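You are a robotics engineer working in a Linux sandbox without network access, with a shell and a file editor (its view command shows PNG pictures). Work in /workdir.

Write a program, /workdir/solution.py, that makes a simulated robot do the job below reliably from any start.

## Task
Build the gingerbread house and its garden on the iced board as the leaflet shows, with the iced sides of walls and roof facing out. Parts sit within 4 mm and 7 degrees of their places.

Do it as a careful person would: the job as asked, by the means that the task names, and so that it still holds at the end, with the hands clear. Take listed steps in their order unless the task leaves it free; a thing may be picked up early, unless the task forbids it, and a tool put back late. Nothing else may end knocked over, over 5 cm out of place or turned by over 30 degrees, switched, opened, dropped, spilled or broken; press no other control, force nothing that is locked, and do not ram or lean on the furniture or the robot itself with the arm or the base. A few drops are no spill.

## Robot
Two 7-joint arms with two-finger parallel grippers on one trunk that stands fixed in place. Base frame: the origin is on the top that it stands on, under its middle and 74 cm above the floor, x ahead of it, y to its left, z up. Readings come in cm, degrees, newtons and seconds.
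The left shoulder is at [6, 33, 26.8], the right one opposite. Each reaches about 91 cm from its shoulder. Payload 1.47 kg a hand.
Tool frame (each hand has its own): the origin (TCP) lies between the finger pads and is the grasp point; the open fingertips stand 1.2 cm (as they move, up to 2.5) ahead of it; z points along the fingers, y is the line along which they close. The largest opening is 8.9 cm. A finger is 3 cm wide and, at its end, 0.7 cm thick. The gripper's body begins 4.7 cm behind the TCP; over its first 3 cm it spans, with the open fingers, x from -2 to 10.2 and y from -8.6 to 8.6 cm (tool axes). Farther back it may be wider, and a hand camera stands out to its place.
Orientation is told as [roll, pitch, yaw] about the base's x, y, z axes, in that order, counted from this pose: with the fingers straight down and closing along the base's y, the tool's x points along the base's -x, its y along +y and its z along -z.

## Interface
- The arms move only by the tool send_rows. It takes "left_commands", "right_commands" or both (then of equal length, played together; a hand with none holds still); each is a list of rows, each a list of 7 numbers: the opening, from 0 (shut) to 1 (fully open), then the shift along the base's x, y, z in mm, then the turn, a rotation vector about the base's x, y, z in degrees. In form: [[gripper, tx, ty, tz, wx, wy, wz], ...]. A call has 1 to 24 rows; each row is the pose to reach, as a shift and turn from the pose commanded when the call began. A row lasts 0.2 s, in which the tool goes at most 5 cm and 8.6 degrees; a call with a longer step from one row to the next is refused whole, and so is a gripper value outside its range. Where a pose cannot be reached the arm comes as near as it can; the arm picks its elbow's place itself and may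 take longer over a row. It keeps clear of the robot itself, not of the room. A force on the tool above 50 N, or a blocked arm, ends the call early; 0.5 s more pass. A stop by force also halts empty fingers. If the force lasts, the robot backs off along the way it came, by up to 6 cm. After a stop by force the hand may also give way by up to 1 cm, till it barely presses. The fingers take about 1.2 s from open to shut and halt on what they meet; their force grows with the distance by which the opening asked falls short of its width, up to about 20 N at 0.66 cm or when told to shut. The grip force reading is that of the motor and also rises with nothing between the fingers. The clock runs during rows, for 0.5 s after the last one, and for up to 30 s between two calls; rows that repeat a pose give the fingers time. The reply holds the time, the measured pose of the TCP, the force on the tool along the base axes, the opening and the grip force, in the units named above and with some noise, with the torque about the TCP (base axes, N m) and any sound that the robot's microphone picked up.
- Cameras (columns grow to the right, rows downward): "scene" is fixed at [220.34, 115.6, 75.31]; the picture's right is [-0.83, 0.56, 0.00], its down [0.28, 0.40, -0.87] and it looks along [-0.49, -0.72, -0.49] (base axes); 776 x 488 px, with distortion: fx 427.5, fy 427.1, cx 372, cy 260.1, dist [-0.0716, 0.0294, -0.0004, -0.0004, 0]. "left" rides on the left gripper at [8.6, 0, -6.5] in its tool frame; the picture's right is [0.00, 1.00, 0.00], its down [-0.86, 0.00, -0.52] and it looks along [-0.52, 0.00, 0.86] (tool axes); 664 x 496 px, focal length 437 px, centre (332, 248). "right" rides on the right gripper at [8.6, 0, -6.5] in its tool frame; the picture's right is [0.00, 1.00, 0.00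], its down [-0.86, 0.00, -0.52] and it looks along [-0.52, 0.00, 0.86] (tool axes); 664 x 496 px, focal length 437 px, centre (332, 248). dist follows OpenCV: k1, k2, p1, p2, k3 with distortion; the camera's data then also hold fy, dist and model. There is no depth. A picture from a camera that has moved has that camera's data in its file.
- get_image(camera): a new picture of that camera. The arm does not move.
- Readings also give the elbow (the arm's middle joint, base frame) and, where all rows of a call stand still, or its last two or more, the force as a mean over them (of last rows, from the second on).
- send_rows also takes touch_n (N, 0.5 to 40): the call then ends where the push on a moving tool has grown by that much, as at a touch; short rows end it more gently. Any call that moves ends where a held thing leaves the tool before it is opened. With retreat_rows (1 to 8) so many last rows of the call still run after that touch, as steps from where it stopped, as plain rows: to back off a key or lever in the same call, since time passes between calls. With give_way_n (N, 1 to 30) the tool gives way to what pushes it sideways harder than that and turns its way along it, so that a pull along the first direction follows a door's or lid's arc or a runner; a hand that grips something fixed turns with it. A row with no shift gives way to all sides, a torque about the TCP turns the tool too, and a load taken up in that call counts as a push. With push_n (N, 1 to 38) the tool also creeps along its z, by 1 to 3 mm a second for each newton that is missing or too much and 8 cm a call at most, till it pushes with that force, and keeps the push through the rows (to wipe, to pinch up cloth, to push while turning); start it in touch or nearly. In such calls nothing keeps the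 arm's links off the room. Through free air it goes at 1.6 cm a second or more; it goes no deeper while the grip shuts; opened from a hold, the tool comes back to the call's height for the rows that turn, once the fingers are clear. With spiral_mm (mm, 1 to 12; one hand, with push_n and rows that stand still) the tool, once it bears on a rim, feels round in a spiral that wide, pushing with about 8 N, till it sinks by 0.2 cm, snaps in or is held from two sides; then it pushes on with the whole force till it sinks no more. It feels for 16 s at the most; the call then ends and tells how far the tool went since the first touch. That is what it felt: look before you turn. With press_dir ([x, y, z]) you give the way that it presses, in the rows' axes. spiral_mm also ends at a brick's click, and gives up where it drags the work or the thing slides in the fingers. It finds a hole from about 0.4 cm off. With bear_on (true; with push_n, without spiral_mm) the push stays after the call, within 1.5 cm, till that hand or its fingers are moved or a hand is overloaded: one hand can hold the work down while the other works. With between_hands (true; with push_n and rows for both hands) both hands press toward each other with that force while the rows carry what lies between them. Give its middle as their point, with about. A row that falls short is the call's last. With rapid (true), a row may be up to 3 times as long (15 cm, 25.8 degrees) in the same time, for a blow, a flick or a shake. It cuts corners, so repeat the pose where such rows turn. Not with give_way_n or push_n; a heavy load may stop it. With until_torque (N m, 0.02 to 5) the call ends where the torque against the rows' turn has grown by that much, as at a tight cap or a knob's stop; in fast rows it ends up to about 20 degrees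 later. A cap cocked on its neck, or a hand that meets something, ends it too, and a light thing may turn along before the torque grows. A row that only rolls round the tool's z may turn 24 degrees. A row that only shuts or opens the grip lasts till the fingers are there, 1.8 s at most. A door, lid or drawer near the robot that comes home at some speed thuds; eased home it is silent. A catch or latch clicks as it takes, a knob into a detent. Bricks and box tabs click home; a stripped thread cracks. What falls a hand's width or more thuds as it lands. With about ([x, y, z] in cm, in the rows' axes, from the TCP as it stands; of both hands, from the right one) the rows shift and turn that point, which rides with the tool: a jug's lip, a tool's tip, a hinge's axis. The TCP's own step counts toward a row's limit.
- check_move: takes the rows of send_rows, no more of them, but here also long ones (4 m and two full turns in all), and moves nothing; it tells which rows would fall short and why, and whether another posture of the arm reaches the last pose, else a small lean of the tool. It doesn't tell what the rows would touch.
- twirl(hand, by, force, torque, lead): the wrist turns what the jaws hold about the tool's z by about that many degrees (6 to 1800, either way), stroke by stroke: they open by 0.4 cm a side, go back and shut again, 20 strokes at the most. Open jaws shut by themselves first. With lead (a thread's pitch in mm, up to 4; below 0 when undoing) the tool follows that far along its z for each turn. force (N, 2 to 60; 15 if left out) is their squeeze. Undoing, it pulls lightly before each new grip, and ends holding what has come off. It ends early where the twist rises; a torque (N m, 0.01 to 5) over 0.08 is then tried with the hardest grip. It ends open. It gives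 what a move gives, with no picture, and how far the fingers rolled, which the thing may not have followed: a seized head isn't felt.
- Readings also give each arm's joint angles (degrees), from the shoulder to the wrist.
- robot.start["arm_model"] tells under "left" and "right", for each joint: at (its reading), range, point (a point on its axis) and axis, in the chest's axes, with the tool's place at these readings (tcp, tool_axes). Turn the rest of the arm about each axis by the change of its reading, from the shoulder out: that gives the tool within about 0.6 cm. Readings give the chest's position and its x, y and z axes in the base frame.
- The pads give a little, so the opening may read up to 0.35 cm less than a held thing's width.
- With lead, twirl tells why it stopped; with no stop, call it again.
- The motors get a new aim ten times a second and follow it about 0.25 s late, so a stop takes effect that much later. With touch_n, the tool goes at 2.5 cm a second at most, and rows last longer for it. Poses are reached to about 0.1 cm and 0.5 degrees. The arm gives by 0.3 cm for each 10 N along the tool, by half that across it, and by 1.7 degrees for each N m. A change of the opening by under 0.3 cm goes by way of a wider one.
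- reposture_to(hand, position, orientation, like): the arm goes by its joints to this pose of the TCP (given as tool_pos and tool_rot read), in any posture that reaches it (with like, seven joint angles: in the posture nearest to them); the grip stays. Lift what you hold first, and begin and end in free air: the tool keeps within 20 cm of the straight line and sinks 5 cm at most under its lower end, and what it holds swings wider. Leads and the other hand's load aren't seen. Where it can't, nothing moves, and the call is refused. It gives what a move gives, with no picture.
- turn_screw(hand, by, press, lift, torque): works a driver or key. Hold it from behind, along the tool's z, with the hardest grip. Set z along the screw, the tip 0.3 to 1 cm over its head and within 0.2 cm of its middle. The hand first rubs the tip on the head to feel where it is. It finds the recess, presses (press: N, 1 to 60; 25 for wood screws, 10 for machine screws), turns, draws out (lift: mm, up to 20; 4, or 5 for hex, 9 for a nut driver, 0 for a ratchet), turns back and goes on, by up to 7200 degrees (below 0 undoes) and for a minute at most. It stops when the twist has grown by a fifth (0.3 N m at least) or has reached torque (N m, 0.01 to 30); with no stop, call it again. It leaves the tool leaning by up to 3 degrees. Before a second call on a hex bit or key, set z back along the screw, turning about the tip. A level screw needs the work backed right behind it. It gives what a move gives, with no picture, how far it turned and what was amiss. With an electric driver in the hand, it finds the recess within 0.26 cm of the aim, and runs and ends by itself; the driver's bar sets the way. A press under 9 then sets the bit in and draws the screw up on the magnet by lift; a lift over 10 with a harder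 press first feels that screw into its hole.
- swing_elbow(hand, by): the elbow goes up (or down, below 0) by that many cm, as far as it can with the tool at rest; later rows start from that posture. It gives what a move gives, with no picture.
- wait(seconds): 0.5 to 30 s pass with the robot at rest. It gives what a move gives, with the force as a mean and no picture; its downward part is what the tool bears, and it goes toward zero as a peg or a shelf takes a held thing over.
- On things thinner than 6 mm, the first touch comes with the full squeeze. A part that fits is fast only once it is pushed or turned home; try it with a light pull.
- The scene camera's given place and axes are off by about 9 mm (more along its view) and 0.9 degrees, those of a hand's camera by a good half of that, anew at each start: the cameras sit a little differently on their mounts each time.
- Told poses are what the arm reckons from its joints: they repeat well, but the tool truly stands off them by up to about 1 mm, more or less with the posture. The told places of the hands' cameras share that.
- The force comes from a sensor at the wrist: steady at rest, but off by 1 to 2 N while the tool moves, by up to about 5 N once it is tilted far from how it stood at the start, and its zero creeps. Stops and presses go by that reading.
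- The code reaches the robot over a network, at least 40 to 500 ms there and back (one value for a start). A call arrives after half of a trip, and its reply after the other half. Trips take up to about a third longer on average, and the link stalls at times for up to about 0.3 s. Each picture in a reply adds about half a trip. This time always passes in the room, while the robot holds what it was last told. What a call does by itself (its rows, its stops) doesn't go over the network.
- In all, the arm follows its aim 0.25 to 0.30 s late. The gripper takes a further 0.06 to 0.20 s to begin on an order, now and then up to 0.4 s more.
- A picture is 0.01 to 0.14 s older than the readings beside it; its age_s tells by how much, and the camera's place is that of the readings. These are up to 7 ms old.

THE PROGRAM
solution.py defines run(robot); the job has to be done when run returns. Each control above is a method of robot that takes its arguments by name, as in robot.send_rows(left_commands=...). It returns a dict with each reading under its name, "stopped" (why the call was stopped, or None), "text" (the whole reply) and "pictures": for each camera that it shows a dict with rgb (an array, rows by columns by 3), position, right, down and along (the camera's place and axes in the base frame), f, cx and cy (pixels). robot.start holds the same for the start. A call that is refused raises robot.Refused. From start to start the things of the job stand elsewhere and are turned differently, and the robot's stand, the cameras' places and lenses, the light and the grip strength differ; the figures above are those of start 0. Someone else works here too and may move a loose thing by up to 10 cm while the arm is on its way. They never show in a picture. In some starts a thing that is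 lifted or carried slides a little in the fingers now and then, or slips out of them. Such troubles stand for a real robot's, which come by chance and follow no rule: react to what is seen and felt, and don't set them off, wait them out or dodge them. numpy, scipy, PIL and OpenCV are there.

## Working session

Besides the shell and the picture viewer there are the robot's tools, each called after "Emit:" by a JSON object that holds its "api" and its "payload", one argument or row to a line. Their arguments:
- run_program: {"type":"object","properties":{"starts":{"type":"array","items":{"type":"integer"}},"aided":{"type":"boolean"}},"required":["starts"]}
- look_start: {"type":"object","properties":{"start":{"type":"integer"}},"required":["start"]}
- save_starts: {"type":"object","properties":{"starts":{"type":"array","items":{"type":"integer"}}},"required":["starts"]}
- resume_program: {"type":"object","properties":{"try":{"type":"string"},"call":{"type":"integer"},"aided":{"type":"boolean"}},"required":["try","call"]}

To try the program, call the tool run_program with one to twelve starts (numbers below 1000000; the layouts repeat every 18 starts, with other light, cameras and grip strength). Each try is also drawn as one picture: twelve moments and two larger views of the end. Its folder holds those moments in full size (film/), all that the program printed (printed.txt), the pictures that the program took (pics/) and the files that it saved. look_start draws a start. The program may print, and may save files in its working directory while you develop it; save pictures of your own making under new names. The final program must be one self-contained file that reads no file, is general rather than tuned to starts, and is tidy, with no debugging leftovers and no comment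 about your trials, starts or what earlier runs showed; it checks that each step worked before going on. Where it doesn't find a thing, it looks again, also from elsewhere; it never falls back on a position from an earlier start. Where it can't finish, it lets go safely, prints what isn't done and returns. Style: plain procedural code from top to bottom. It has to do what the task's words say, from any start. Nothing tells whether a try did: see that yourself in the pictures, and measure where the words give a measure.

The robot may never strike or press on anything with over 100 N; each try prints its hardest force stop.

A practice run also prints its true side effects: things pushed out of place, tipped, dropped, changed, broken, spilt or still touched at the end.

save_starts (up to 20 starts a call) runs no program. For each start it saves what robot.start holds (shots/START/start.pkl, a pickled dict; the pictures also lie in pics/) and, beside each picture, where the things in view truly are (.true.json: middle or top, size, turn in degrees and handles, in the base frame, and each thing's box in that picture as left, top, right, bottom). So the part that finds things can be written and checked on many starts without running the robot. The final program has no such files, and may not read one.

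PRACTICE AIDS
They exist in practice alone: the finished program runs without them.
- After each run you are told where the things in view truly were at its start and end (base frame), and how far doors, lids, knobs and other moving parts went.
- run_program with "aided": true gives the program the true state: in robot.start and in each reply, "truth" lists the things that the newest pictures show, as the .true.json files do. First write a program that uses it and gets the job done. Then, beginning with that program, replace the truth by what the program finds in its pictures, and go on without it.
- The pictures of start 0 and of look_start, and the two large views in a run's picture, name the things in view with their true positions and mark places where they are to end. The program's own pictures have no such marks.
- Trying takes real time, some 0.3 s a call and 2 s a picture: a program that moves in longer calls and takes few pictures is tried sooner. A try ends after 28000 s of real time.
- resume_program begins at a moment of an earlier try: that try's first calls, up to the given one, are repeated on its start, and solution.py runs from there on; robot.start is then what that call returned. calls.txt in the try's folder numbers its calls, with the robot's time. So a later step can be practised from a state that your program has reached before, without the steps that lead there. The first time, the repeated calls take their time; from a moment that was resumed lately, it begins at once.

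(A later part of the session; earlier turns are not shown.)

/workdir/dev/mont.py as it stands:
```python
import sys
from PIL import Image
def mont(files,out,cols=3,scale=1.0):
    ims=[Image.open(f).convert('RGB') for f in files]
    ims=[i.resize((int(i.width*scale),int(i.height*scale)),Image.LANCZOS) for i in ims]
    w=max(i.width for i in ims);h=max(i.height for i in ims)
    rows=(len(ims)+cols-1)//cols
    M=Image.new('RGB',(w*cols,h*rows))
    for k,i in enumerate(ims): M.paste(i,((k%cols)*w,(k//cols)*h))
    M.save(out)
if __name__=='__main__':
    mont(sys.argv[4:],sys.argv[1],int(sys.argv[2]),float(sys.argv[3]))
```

View /workdir/v/m.png

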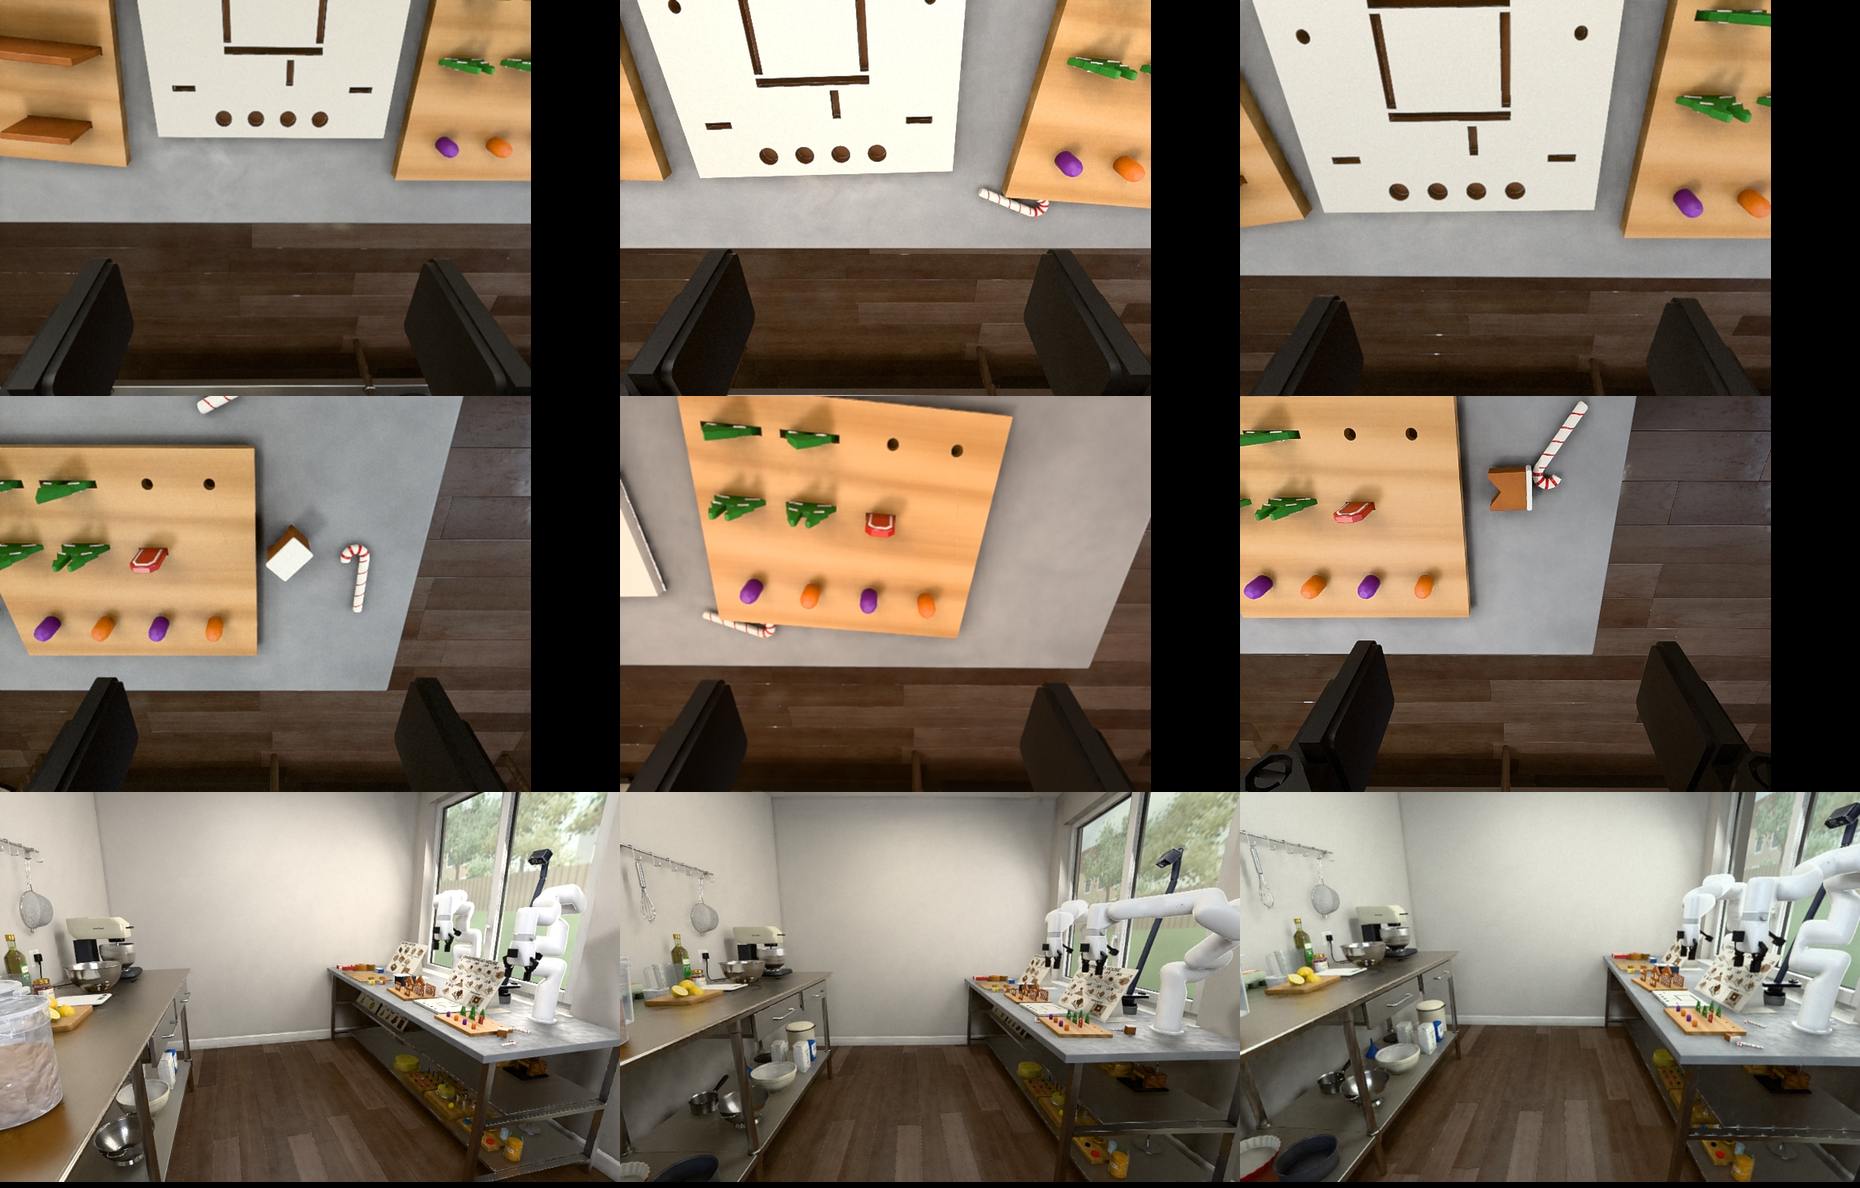

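```bash
cd /workdir && python3 dev/mont.py v/m.png 3 0.8 shots/{6,7,8}/pics/000_right.png shots/{6,7,8}/pics/000_left.png shots/{6,7,8}/pics/000_scene.png; python3 - <<'E'
from PIL import Image
import json
ims=[]
for s in range(18):
    t=json.load(open(f'/workdir/shots/{s}/pics/000_scene.true.json'))
    b=t['things'][0]['box']
    cx,cy=(b[0]+b[2])//2,(b[1]+b[3])//2-20
    ims.append(Image.open(f'/workdir/shots/{s}/pics/000_scene.png').crop((cx-150,cy-100,cx+170,cy+90)).resize((640,380),Image.LANCZOS))
for p in range(2):
    M=Image.new('RGB',(640*3,380*3))
    for k,i in enumerate(ims[p*9:p*9+9]): M.paste(i,((k%3)*640,(k//3)*380))
    M.save(f'/workdir/v/sc{p}.png')
E
```

```text
(no output)
```

View /workdir/v/m.png

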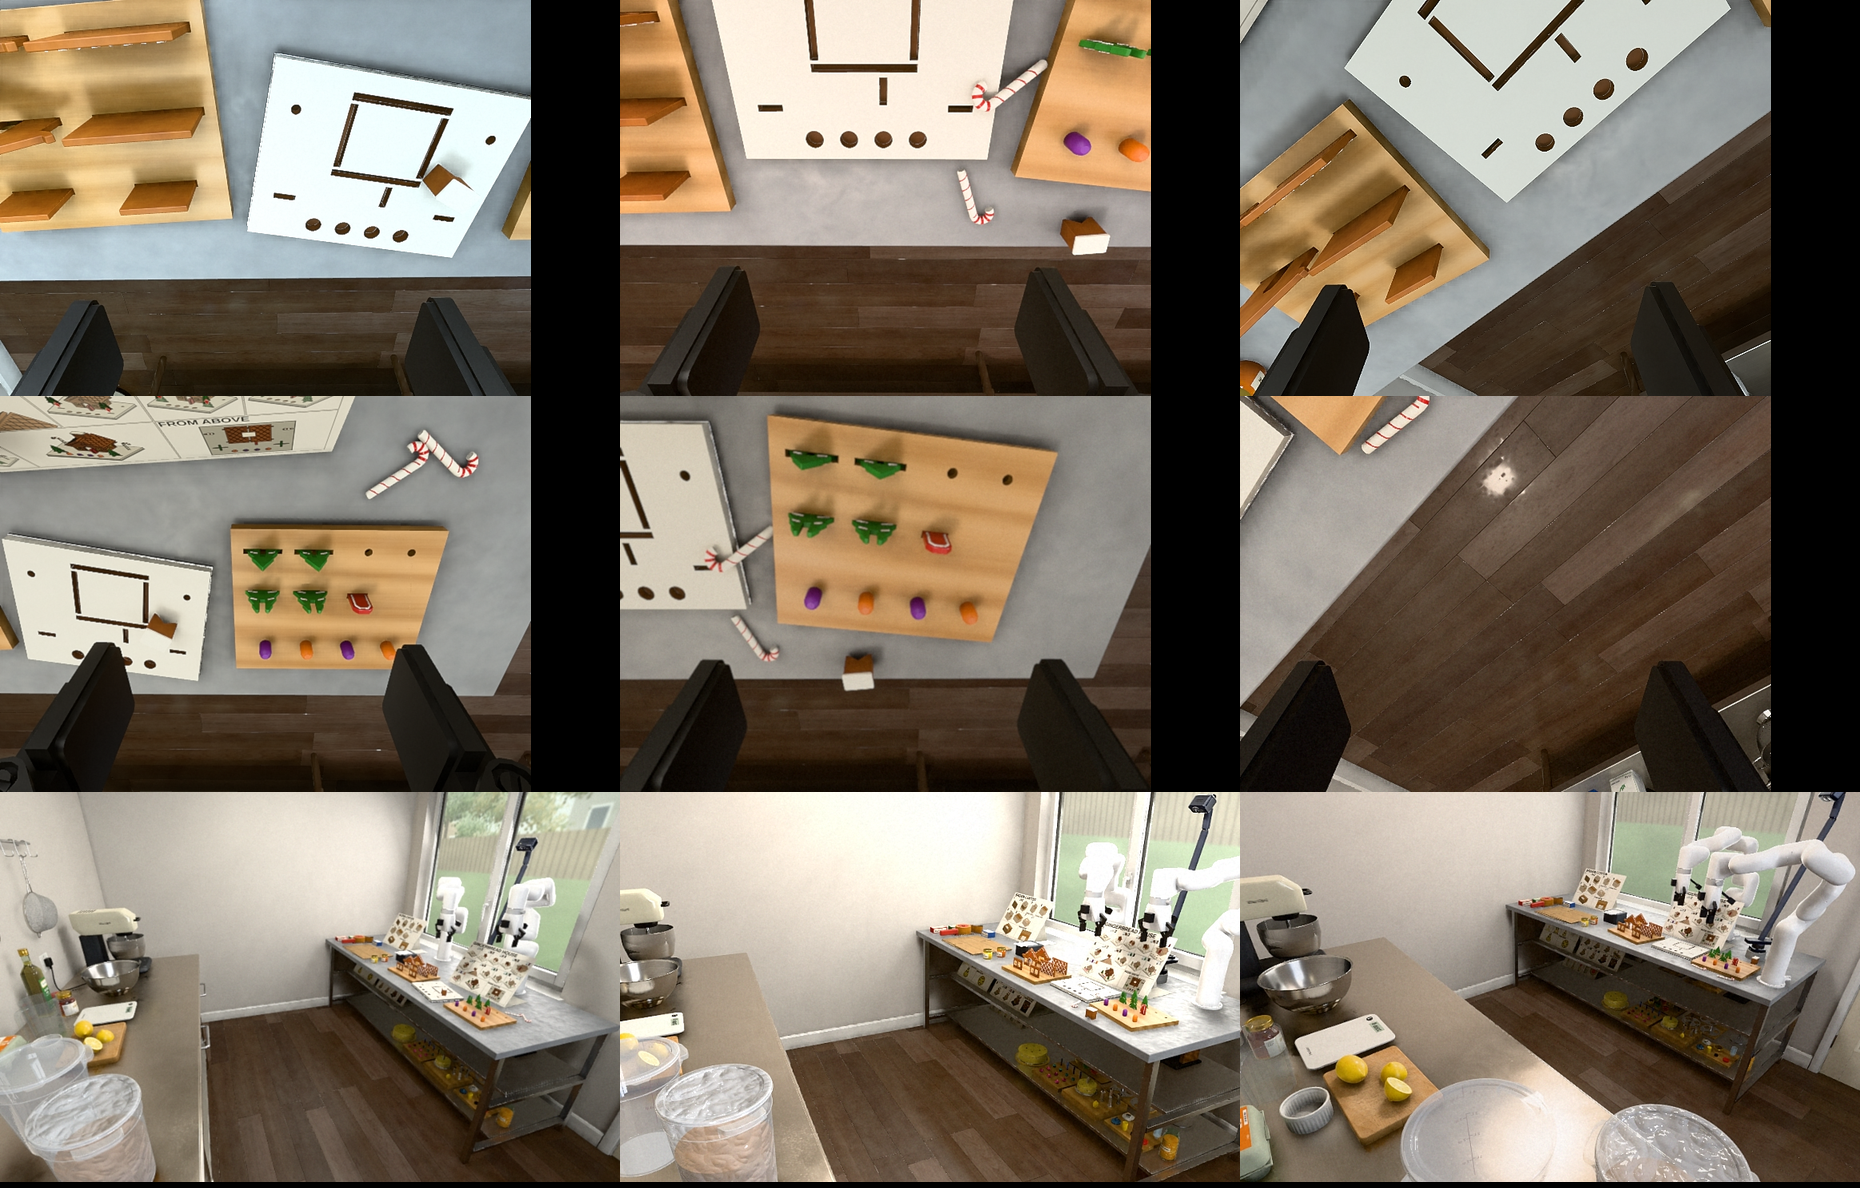

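View /workdir/v/sc0.png

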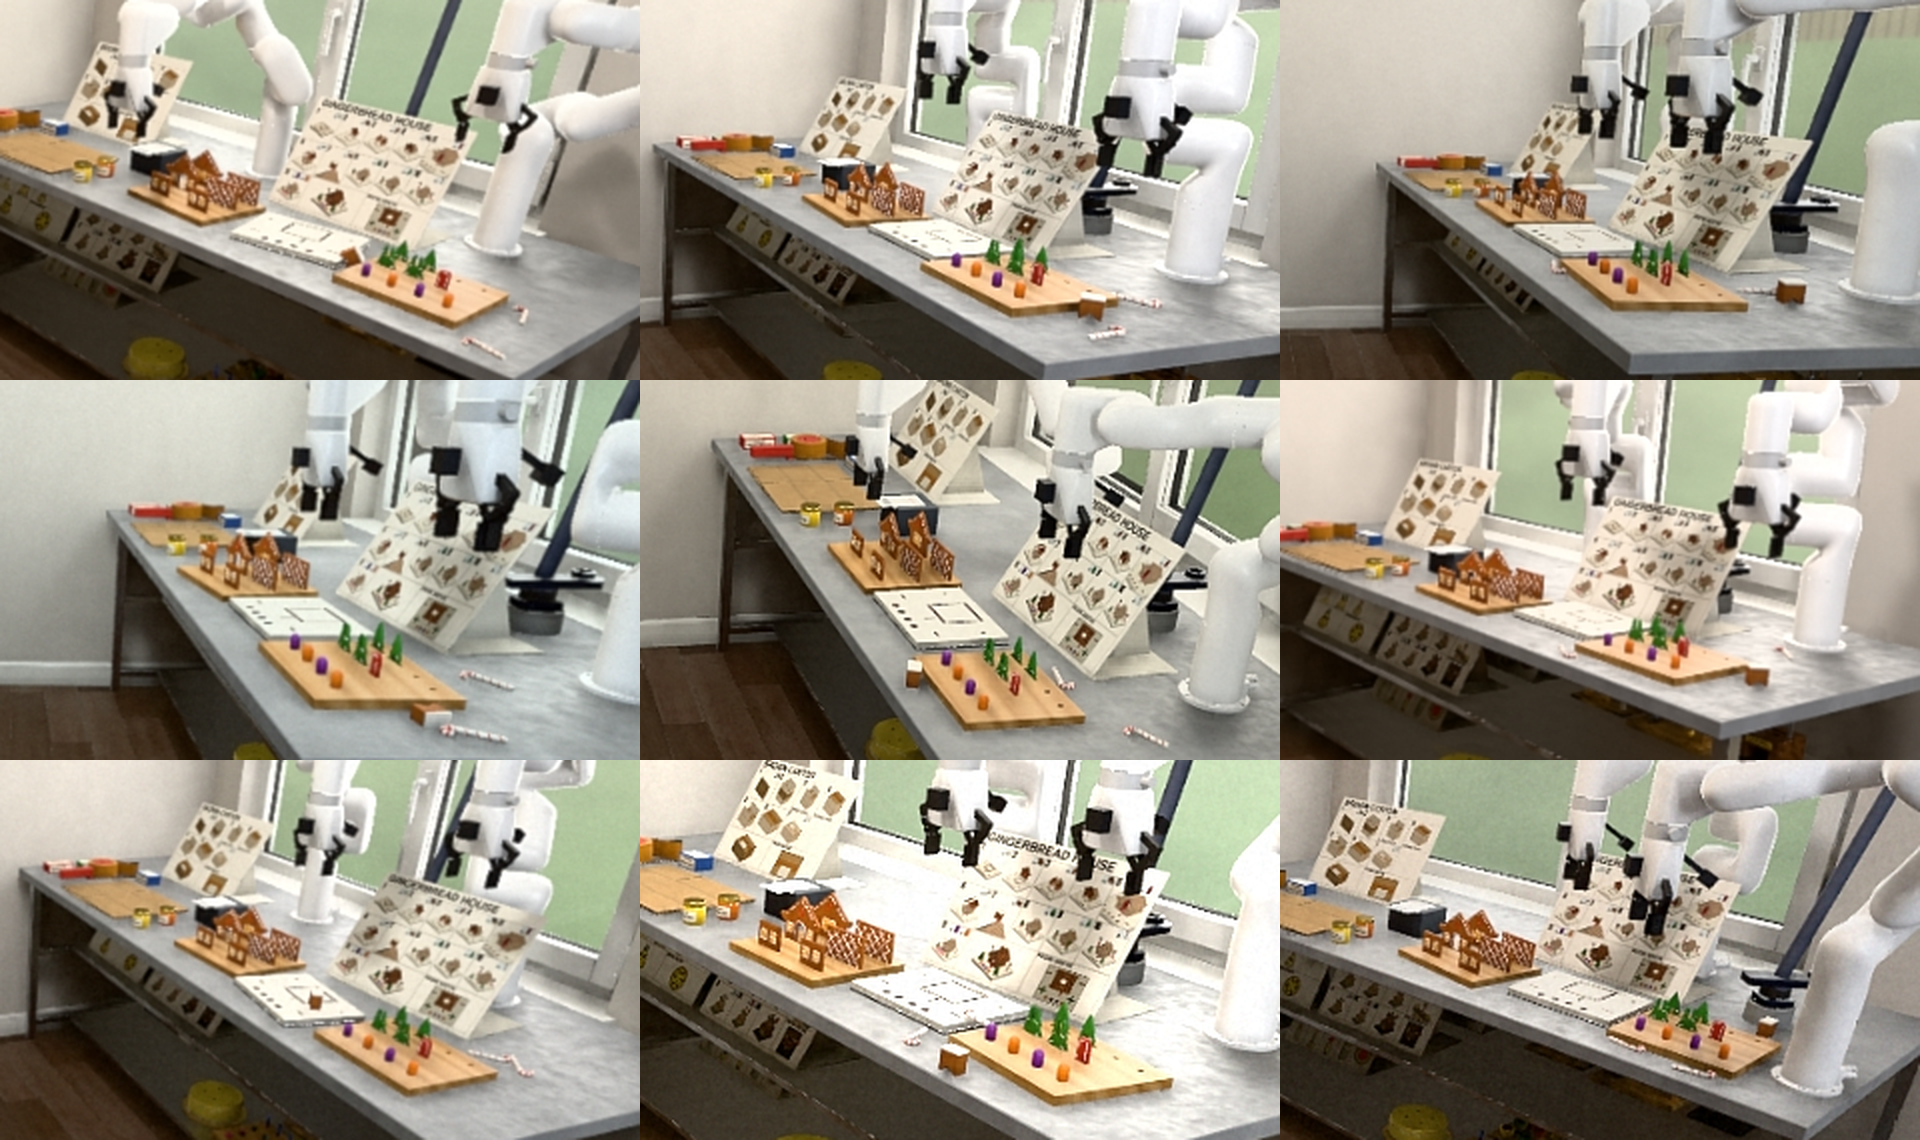

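View /workdir/v/sc1.png

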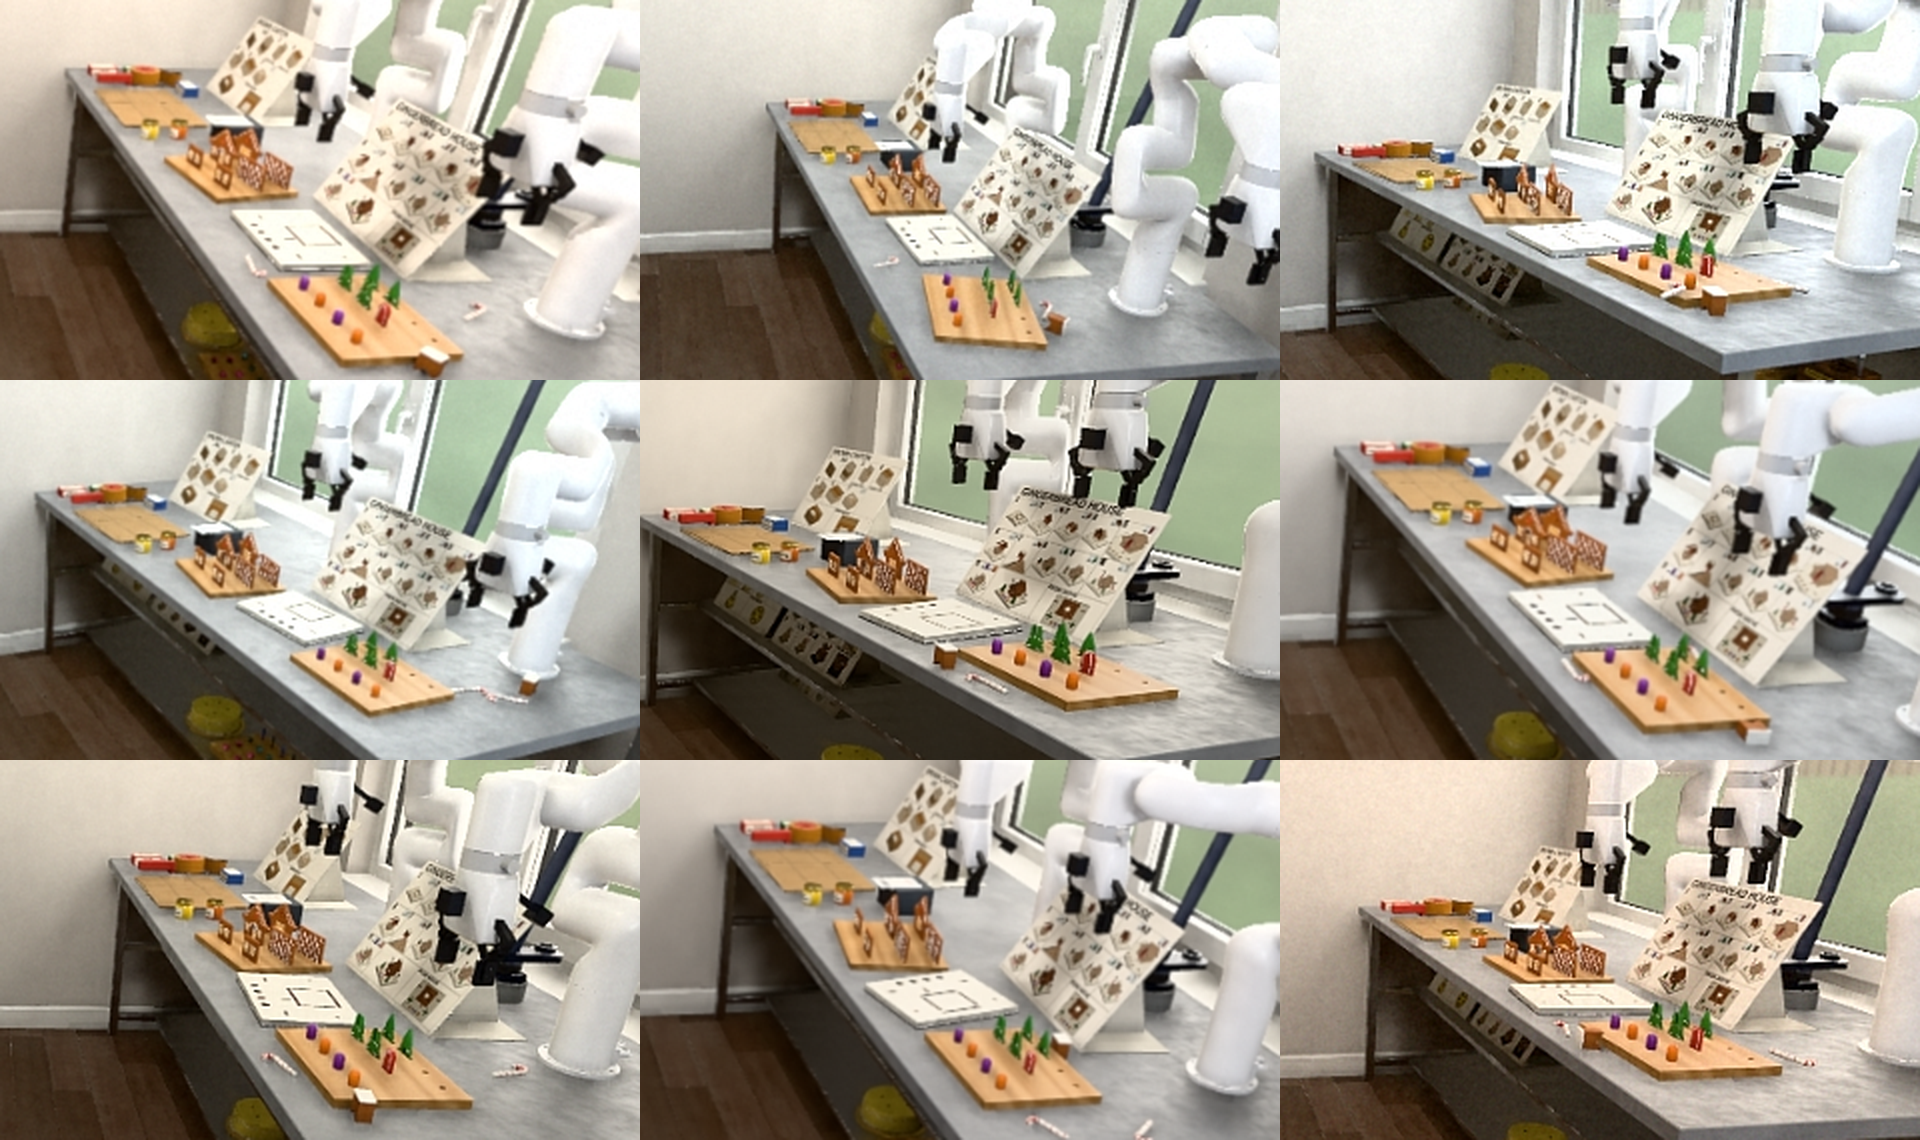

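```bash
cd /workdir && cat > dev/base0.py <<'E'
import numpy as np, cv2, pickle, time
from scipy.spatial.transform import Rotation as Rot
DOWN = np.diag([-1.0, 1.0, -1.0])
S = {}
def rot(axis, deg):
    a = np.array({'x':[1,0,0],'y':[0,1,0],'z':[0,0,1]}[axis] if isinstance(axis,str) else axis, float)
    return Rot.from_rotvec(a/np.linalg.norm(a)*np.radians(deg)).as_matrix()
def measured(r, hand):
    return np.array(r[hand+'_tool_pos'],float), Rot.from_euler('xyz', r[hand+'_tool_rot'], degrees=True).as_matrix() @ DOWN
def init(robot):
    S['robot']=robot; S['last']=robot.start
    for h in ('left','right'):
        S[h]=dict(zip('pR',measured(robot.start,h)), g=min(1,robot.start[h+'_finger_gap']/8.88))
def move(hand, p=None, R=None, g=None, step=4.5, dstep=8.0, hold=0, **kw):
    robot=S['robot']; a=S[hand]
    p=a['p'] if p is None else np.array(p,float); R=a['R'] if R is None else R
    g=a['g'] if g is None else g
    while True:
        d=p-a['p']; w=Rot.from_matrix(R@a['R'].T).as_rotvec(degrees=True)
        n=int(max(1,np.ceil(np.linalg.norm(d)/step),np.ceil(np.linalg.norm(w)/dstep)))
        m=min(n,24)
        rows=[[g,*(d*10*k/n),*(w*k/n)] for k in range(1,m+1)]
        if m==n: rows+= [rows[-1]]*min(hold,24-m)
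        r=robot.send_rows(**{hand+'_commands':[[float(x) for x in q] for q in rows]},**kw)
        S['last']=r; a['g']=g
        a['p']=a['p']+d*m/n; a['R']=Rot.from_rotvec(w*m/n,degrees=True).as_matrix()@a['R']
        if r['stopped']:
            a['p'],a['R']=measured(r,hand); print('STOP',r['stopped']); return r
        if m==n: return r
def repost(hand,p,R,like=None):
    robot=S['robot']
    kw={} if like is None else dict(like=[float(x) for x in like])
    r=robot.reposture_to(hand=hand,position=[float(x) for x in p],orientation=[float(x) for x in Rot.from_matrix(R@DOWN).as_euler('xyz',degrees=True)],**kw)
    S['last']=r; S[hand]['p'],S[hand]['R']=np.array(p,float),R
    return r
SHOTS=[]
def shot(hand,name=''):
    r=S['robot'].get_image(camera=hand); S['last']=r
    SHOTS.append(dict(name=name,hand=hand,r=r)); pickle.dump(SHOTS,open('shots.pkl','wb'))
    return r['pictures'][hand]
CAM=np.array([8.6,0,-6.5]); ALONG=np.array([-0.5162,0,0.8564])
def view(target,dist,R):
    return np.array(target,float)-R@(CAM+ALONG*dist),R
E
cat dev/base0.py > solution.py; cat >> solution.py <<'E'
def run(robot):
    init(robot)
    t=time.time()
    r=move('right',[44,-5,35]); print(r['text'], list(r.keys()), list(r['pictures'].keys()),time.time()-t)
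    for tgt,dist in (([20,0,13],36),([17,-9,20],20),([17,0,20],20),([17,9,20],20),([21,9,12],20),([21,0,12],20),([21,-9,12],20),([25,-6,5],20),([25,8,5],20)):
        p,R=view(tgt,dist,rot('y',22)@rot('z',179)@DOWN)
        if dist>30:
            r=repost('right',p,R); print(r['text'])
        else: r=move('right',p,R)
        print(p,r['right_tool_pos'],r['right_joint angles'],r['time_s'],time.time()-t)
        shot('right')
    print(S['last']['text'])
E
```

```text
(no output)
```

Emit:
{"api": "run_program", "payload": {
  "starts": [1],
  "aided": true
}}

```text
start 1: the program ran to its end; ended at 20 s after 19 calls; force stops 0; side effects: none; picture: runs/002_start1/film.png
truly, at the start (base frame, cm): iced board middle [43.0, 2.0, 0.9], turned 90.0 degrees; gable with doorway middle [42.0, -34.9, 6.2], turned 85.0 degrees; gable with window middle [34.5, -34.2, 6.2], turned 85.0 degrees; red door cookie middle [45.0, 34.5, 3.2], turned 90.0 degrees; chimney cookie middle [44.9, 47.7, 2.1], turned 137.0 degrees; side wall cookie middle [49.9, -35.6, 3.8], turned 85.0 degrees; roof cookie middle [43.3, -20.9, 4.4], turned 85.0 degrees; tree cookie with a foot middle [44.5, 21.5, 3.6], turned 90.0 degrees; tree cookie with a tip middle [38.5, 21.5, 3.8], turned 90.0 degrees; candy cane middle [30.1, 43.3, 0.5], turned -156.0 degrees; side wall cookie middle [51.3, -21.7, 3.8], turned 85.0 degrees; roof cookie middle [35.8, -20.2, 4.4], turned 85.0 degrees; tree cookie with a foot middle [44.5, 28.0, 3.6], turned 90.0 degrees; tree cookie with a tip middle [38.5, 28.0, 3.8], turned 90.0 degrees; candy cane middle [48.8, 54.8, 0.5], turned -89.0 degrees; gumdrop middle [53.5, 28.0, 3.3], turned 90.0 degrees
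truly, at the end (base frame, cm): iced board middle [43.0, 2.0, 0.9], turned 90.0 degrees; gable with doorway middle [42.0, -34.9, 6.2], turned 85.0 degrees; gable with window middle [34.5, -34.2, 6.2], turned 85.0 degrees; red door cookie middle [45.0, 34.5, 3.2], turned 90.0 degrees; chimney cookie middle [44.9, 47.7, 2.1], turned 137.0 degrees; side wall cookie middle [49.9, -35.6, 3.8], turned 85.0 degrees; roof cookie middle [43.3, -20.9, 4.4], turned 85.0 degrees; tree cookie with a foot middle [44.5, 21.5, 3.6], turned 90.0 degrees; tree cookie with a tip middle [38.5, 21.5, 3.8], turned 90.0 degrees; candy cane middle [30.1, 43.3, 0.5], turned -156.0 degrees; side wall cookie middle [51.3, -21.7, 3.8], turned 85.0 degrees; roof cookie middle [35.8, -20.2, 4.4], turned 85.0 degrees; tree cookie with a foot middle [44.5, 28.0, 3.6], turned 90.0 degrees; tree cookie with a tip middle [38.5, 28.0, 3.8], turned 90.0 degrees; candy cane middle [48.8, 54.8, 0.5], turned -89.0 degrees; gumdrop middle [53.5, 28.0, 3.3], turned 90.0 degrees
9.0, 98.4, 0.2, 82.8, -143.8]
right_elbow: [9.58, -30.2, 56.19]
right joints allow a turn about the tool's z of: [310.0, -30.0]
chest position: [-0.0, -0.01, 26.79]
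chest axes: [[1.0, -0.0001, 0.0], [0.0001, 1.0, 0.0], [0.0, 0.0, 1.0]] ['stopped', 'text', 'time_s', 'left_tool_pos', 'left_tool_rot', 'left_wrist_force', 'left_moment', 'left_finger_gap', 'left_grasp_force', 'left_joint angles', 'left_elbow', 'right_tool_pos', 'right_tool_rot', 'right_wrist_force', 'right_moment', 'right_finger_gap', 'right_grasp_force', 'right_joint angles', 'right_elbow', "right joints allow a turn about the tool's z of", 'chest position', 'chest axes', 'truth', 'pictures'] [] 0.9889209270477295
time_s: 5.7
left_tool_pos: [39.88, 45.52, 26.53]
left_tool_rot: [0.0, 0.0, 0.0]
left_wrist_force: [0.2, -0.5, -0.2]
left_moment: [0.07, 0.03, 0.0]
left_finger_gap: 8.88
left_grasp_force: 0.1
left_joint angles: [-42.6, -23.8, 19.2, 132.6, 8.2, 70.2, 152.3]
left_elbow: [1.79, 26.79, 55.61]
right_tool_pos: [38.42, -0.16, 31.84]
right_tool_rot: [0.4, -22.0, 178.8]
right_wrist_force: [0.3, 0.1, 0.5]
right_moment: [0.0, -0.01, 0.01]
right_finger_gap: 8.88
right_grasp_force: 0.1
right_joint angles: [41.1, 11.0, -3.6, 87.8, 14.1, 98.7, 38.5]
right_elbow: [14.29, -26.2, 54.59]
chest position: [-0.0, -0.01, 26.79]
chest axes: [[1.0, 0.0, 0.0], [0.0, 1.0, 0.0], [0.0, 0.0, 1.0]]
[38.36918034 -0.17423086 31.8195511 ] [38.42, -0.16, 31.84] [41.1, 11.0, -3.6, 87.8, 14.1, 98.7, 38.5] 5.7 4.131540298461914
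[22.57954039 -9.03008795 29.2083866 ] [22.55, -9.08, 29.19] [46.6, -24.3, -3.2, 129.5, 13.8, 90.8, 43.2] 7.7 7.884188652038574
[22.57954039 -0.03008795 29.2083866 ] [22.6, 0.02, 29.21] [49.3, -10.9, 2.6, 117.8, 17.6, 87.4, 49.7] 9.1 9.957789659500122
[22.57954039  8.96991205 29.2083866 ] [22.56, 8.95, 29.14] [51.8, 3.1, 7.0, 103.2, 18.4, 85.9, 56.5] 10.6 12.036205768585205
[26.57954039  8.96991205 21.2083866 ] [26.61, 8.96, 21.2] [49.6, 10.0, 5.9, 107.4, 17.7, 76.3, 50.3] 12.0 14.799752950668335
[26.57954039 -0.03008795 21.2083866 ] [26.6, 0.01, 21.21] [45.3, -3.2, 3.2, 122.7, 17.0, 76.1, 43.1] 14.2 17.070898294448853
[26.57954039 -9.03008795 21.2083866 ] [26.56, -9.04, 21.24] [43.8, -15.4, -4.2, 134.7, 13.3, 78.0, 36.2] 15.6 19.192450523376465
[30.57954039 -6.03008795 14.2083866 ] [30.59, -5.96, 14.21] [43.5, -0.1, -3.9, 131.0, 15.1, 67.1, 32.5] 17.8 22.378775358200073
[30.57954039  7.96991205 14.2083866 ] [30.58, 8.0, 14.23] [49.0, 17.3, 2.6, 109.0, 17.5, 68.8, 44.0] 19.8 25.24643087387085
taken
```

```bash
cd /workdir && ls -R runs | head -70; head -22 runs/002_start1/printed.txt; cat runs/002_start1/calls.txt | cut -c1-200 | head
```

```text
runs:
002_start1

runs/002_start1:
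calls.txt
film
film.png
pics
printed.txt
shots.pkl
solution.py

runs/002_start1/film:
00_0s.png
01_0s.png
02_6s.png
03_6s.png
04_6s.png
05_11s.png
06_11s.png
07_16s.png
08_16s.png
09_16s.png
10_20s.png
11_20s.png

runs/002_start1/pics:
000_left.json
000_left.png
000_right.json
000_right.png
000_scene.json
000_scene.png
004_right.json
004_right.png
006_right.json
006_right.png
008_right.json
008_right.png
010_right.json
010_right.png
013_right.json
013_right.png
015_right.json
015_right.png
017_right.json
017_right.png
020_right.json
020_right.png
022_right.json
022_right.png
time_s: 1.2
left_tool_pos: [39.88, 45.5, 26.53]
left_tool_rot: [-0.1, 0.0, 0.0]
left_wrist_force: [0.2, 0.0, 0.0]
left_moment: [0.01, 0.03, 0.0]
left_finger_gap: 8.88
left_grasp_force: 0.1
left_joint angles: [-42.6, -23.8, 19.2, 132.6, 8.2, 70.2, 152.3]
left_elbow: [1.79, 26.79, 55.61]
right_tool_pos: [43.96, -4.99, 34.99]
right_tool_rot: [0.1, -0.1, 0.0]
right_wrist_force: [0.0, 0.1, 0.3]
right_moment: [-0.01, 0.0, 0.0]
right_finger_gap: 8.88
right_grasp_force: 0.1
right_joint angles: [27.2, -1.3, 9.0, 98.4, 0.2, 82.8, -143.8]
right_elbow: [9.58, -30.2, 56.19]
right joints allow a turn about the tool's z of: [310.0, -30.0]
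chest position: [-0.0, -0.01, 26.79]
chest axes: [[1.0, -0.0001, 0.0], [0.0001, 1.0, 0.0], [0.0, 0.0, 1.0]] ['stopped', 'text', 'time_s', 'left_tool_pos', 'left_tool_rot', 'left_wrist_force', 'left_moment', 'left_finger_gap', 'left_grasp_force', 'left_joint angles', 'left_elbow', 'right_tool_pos', 'right_tool_rot', 'right_wrist_force', 'right_moment', 'right_finger_gap', 'right_grasp_force', 'right_joint angles', 'right_elbow', "right joints allow a turn about the tool's z of", 'chest position', 'chest axes', 'truth', 'pictures'] [] 0.9889209270477295
time_s: 5.7
left_tool_pos: [39.88, 45.52, 26.53]
1 1.2 s send_rows
2 5.7 s reposture_to
3 5.8 s get_image
4 7.7 s send_rows
5 7.9 s get_image
6 9.1 s send_rows
7 9.3 s get_image
8 10.6 s send_rows
9 10.8 s get_image
10 12.0 s send_rows
```

```bash
cd /workdir && python3 - <<'E'
from PIL import Image
d='runs/002_start1/pics/'
Image.open(d+'004_right.png').rotate(180).resize((1328,992),Image.LANCZOS).save('v/a.png')
fs=['006','008','010','017','015','013','020','022']
M=Image.new('RGB',(664*3,496*3))
for k,f in enumerate(fs): M.paste(Image.open(d+f+'_right.png').rotate(180),((k%3)*664,(k//3)*496))
M.save('v/m.png')
E
```

```text
(no output)
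```

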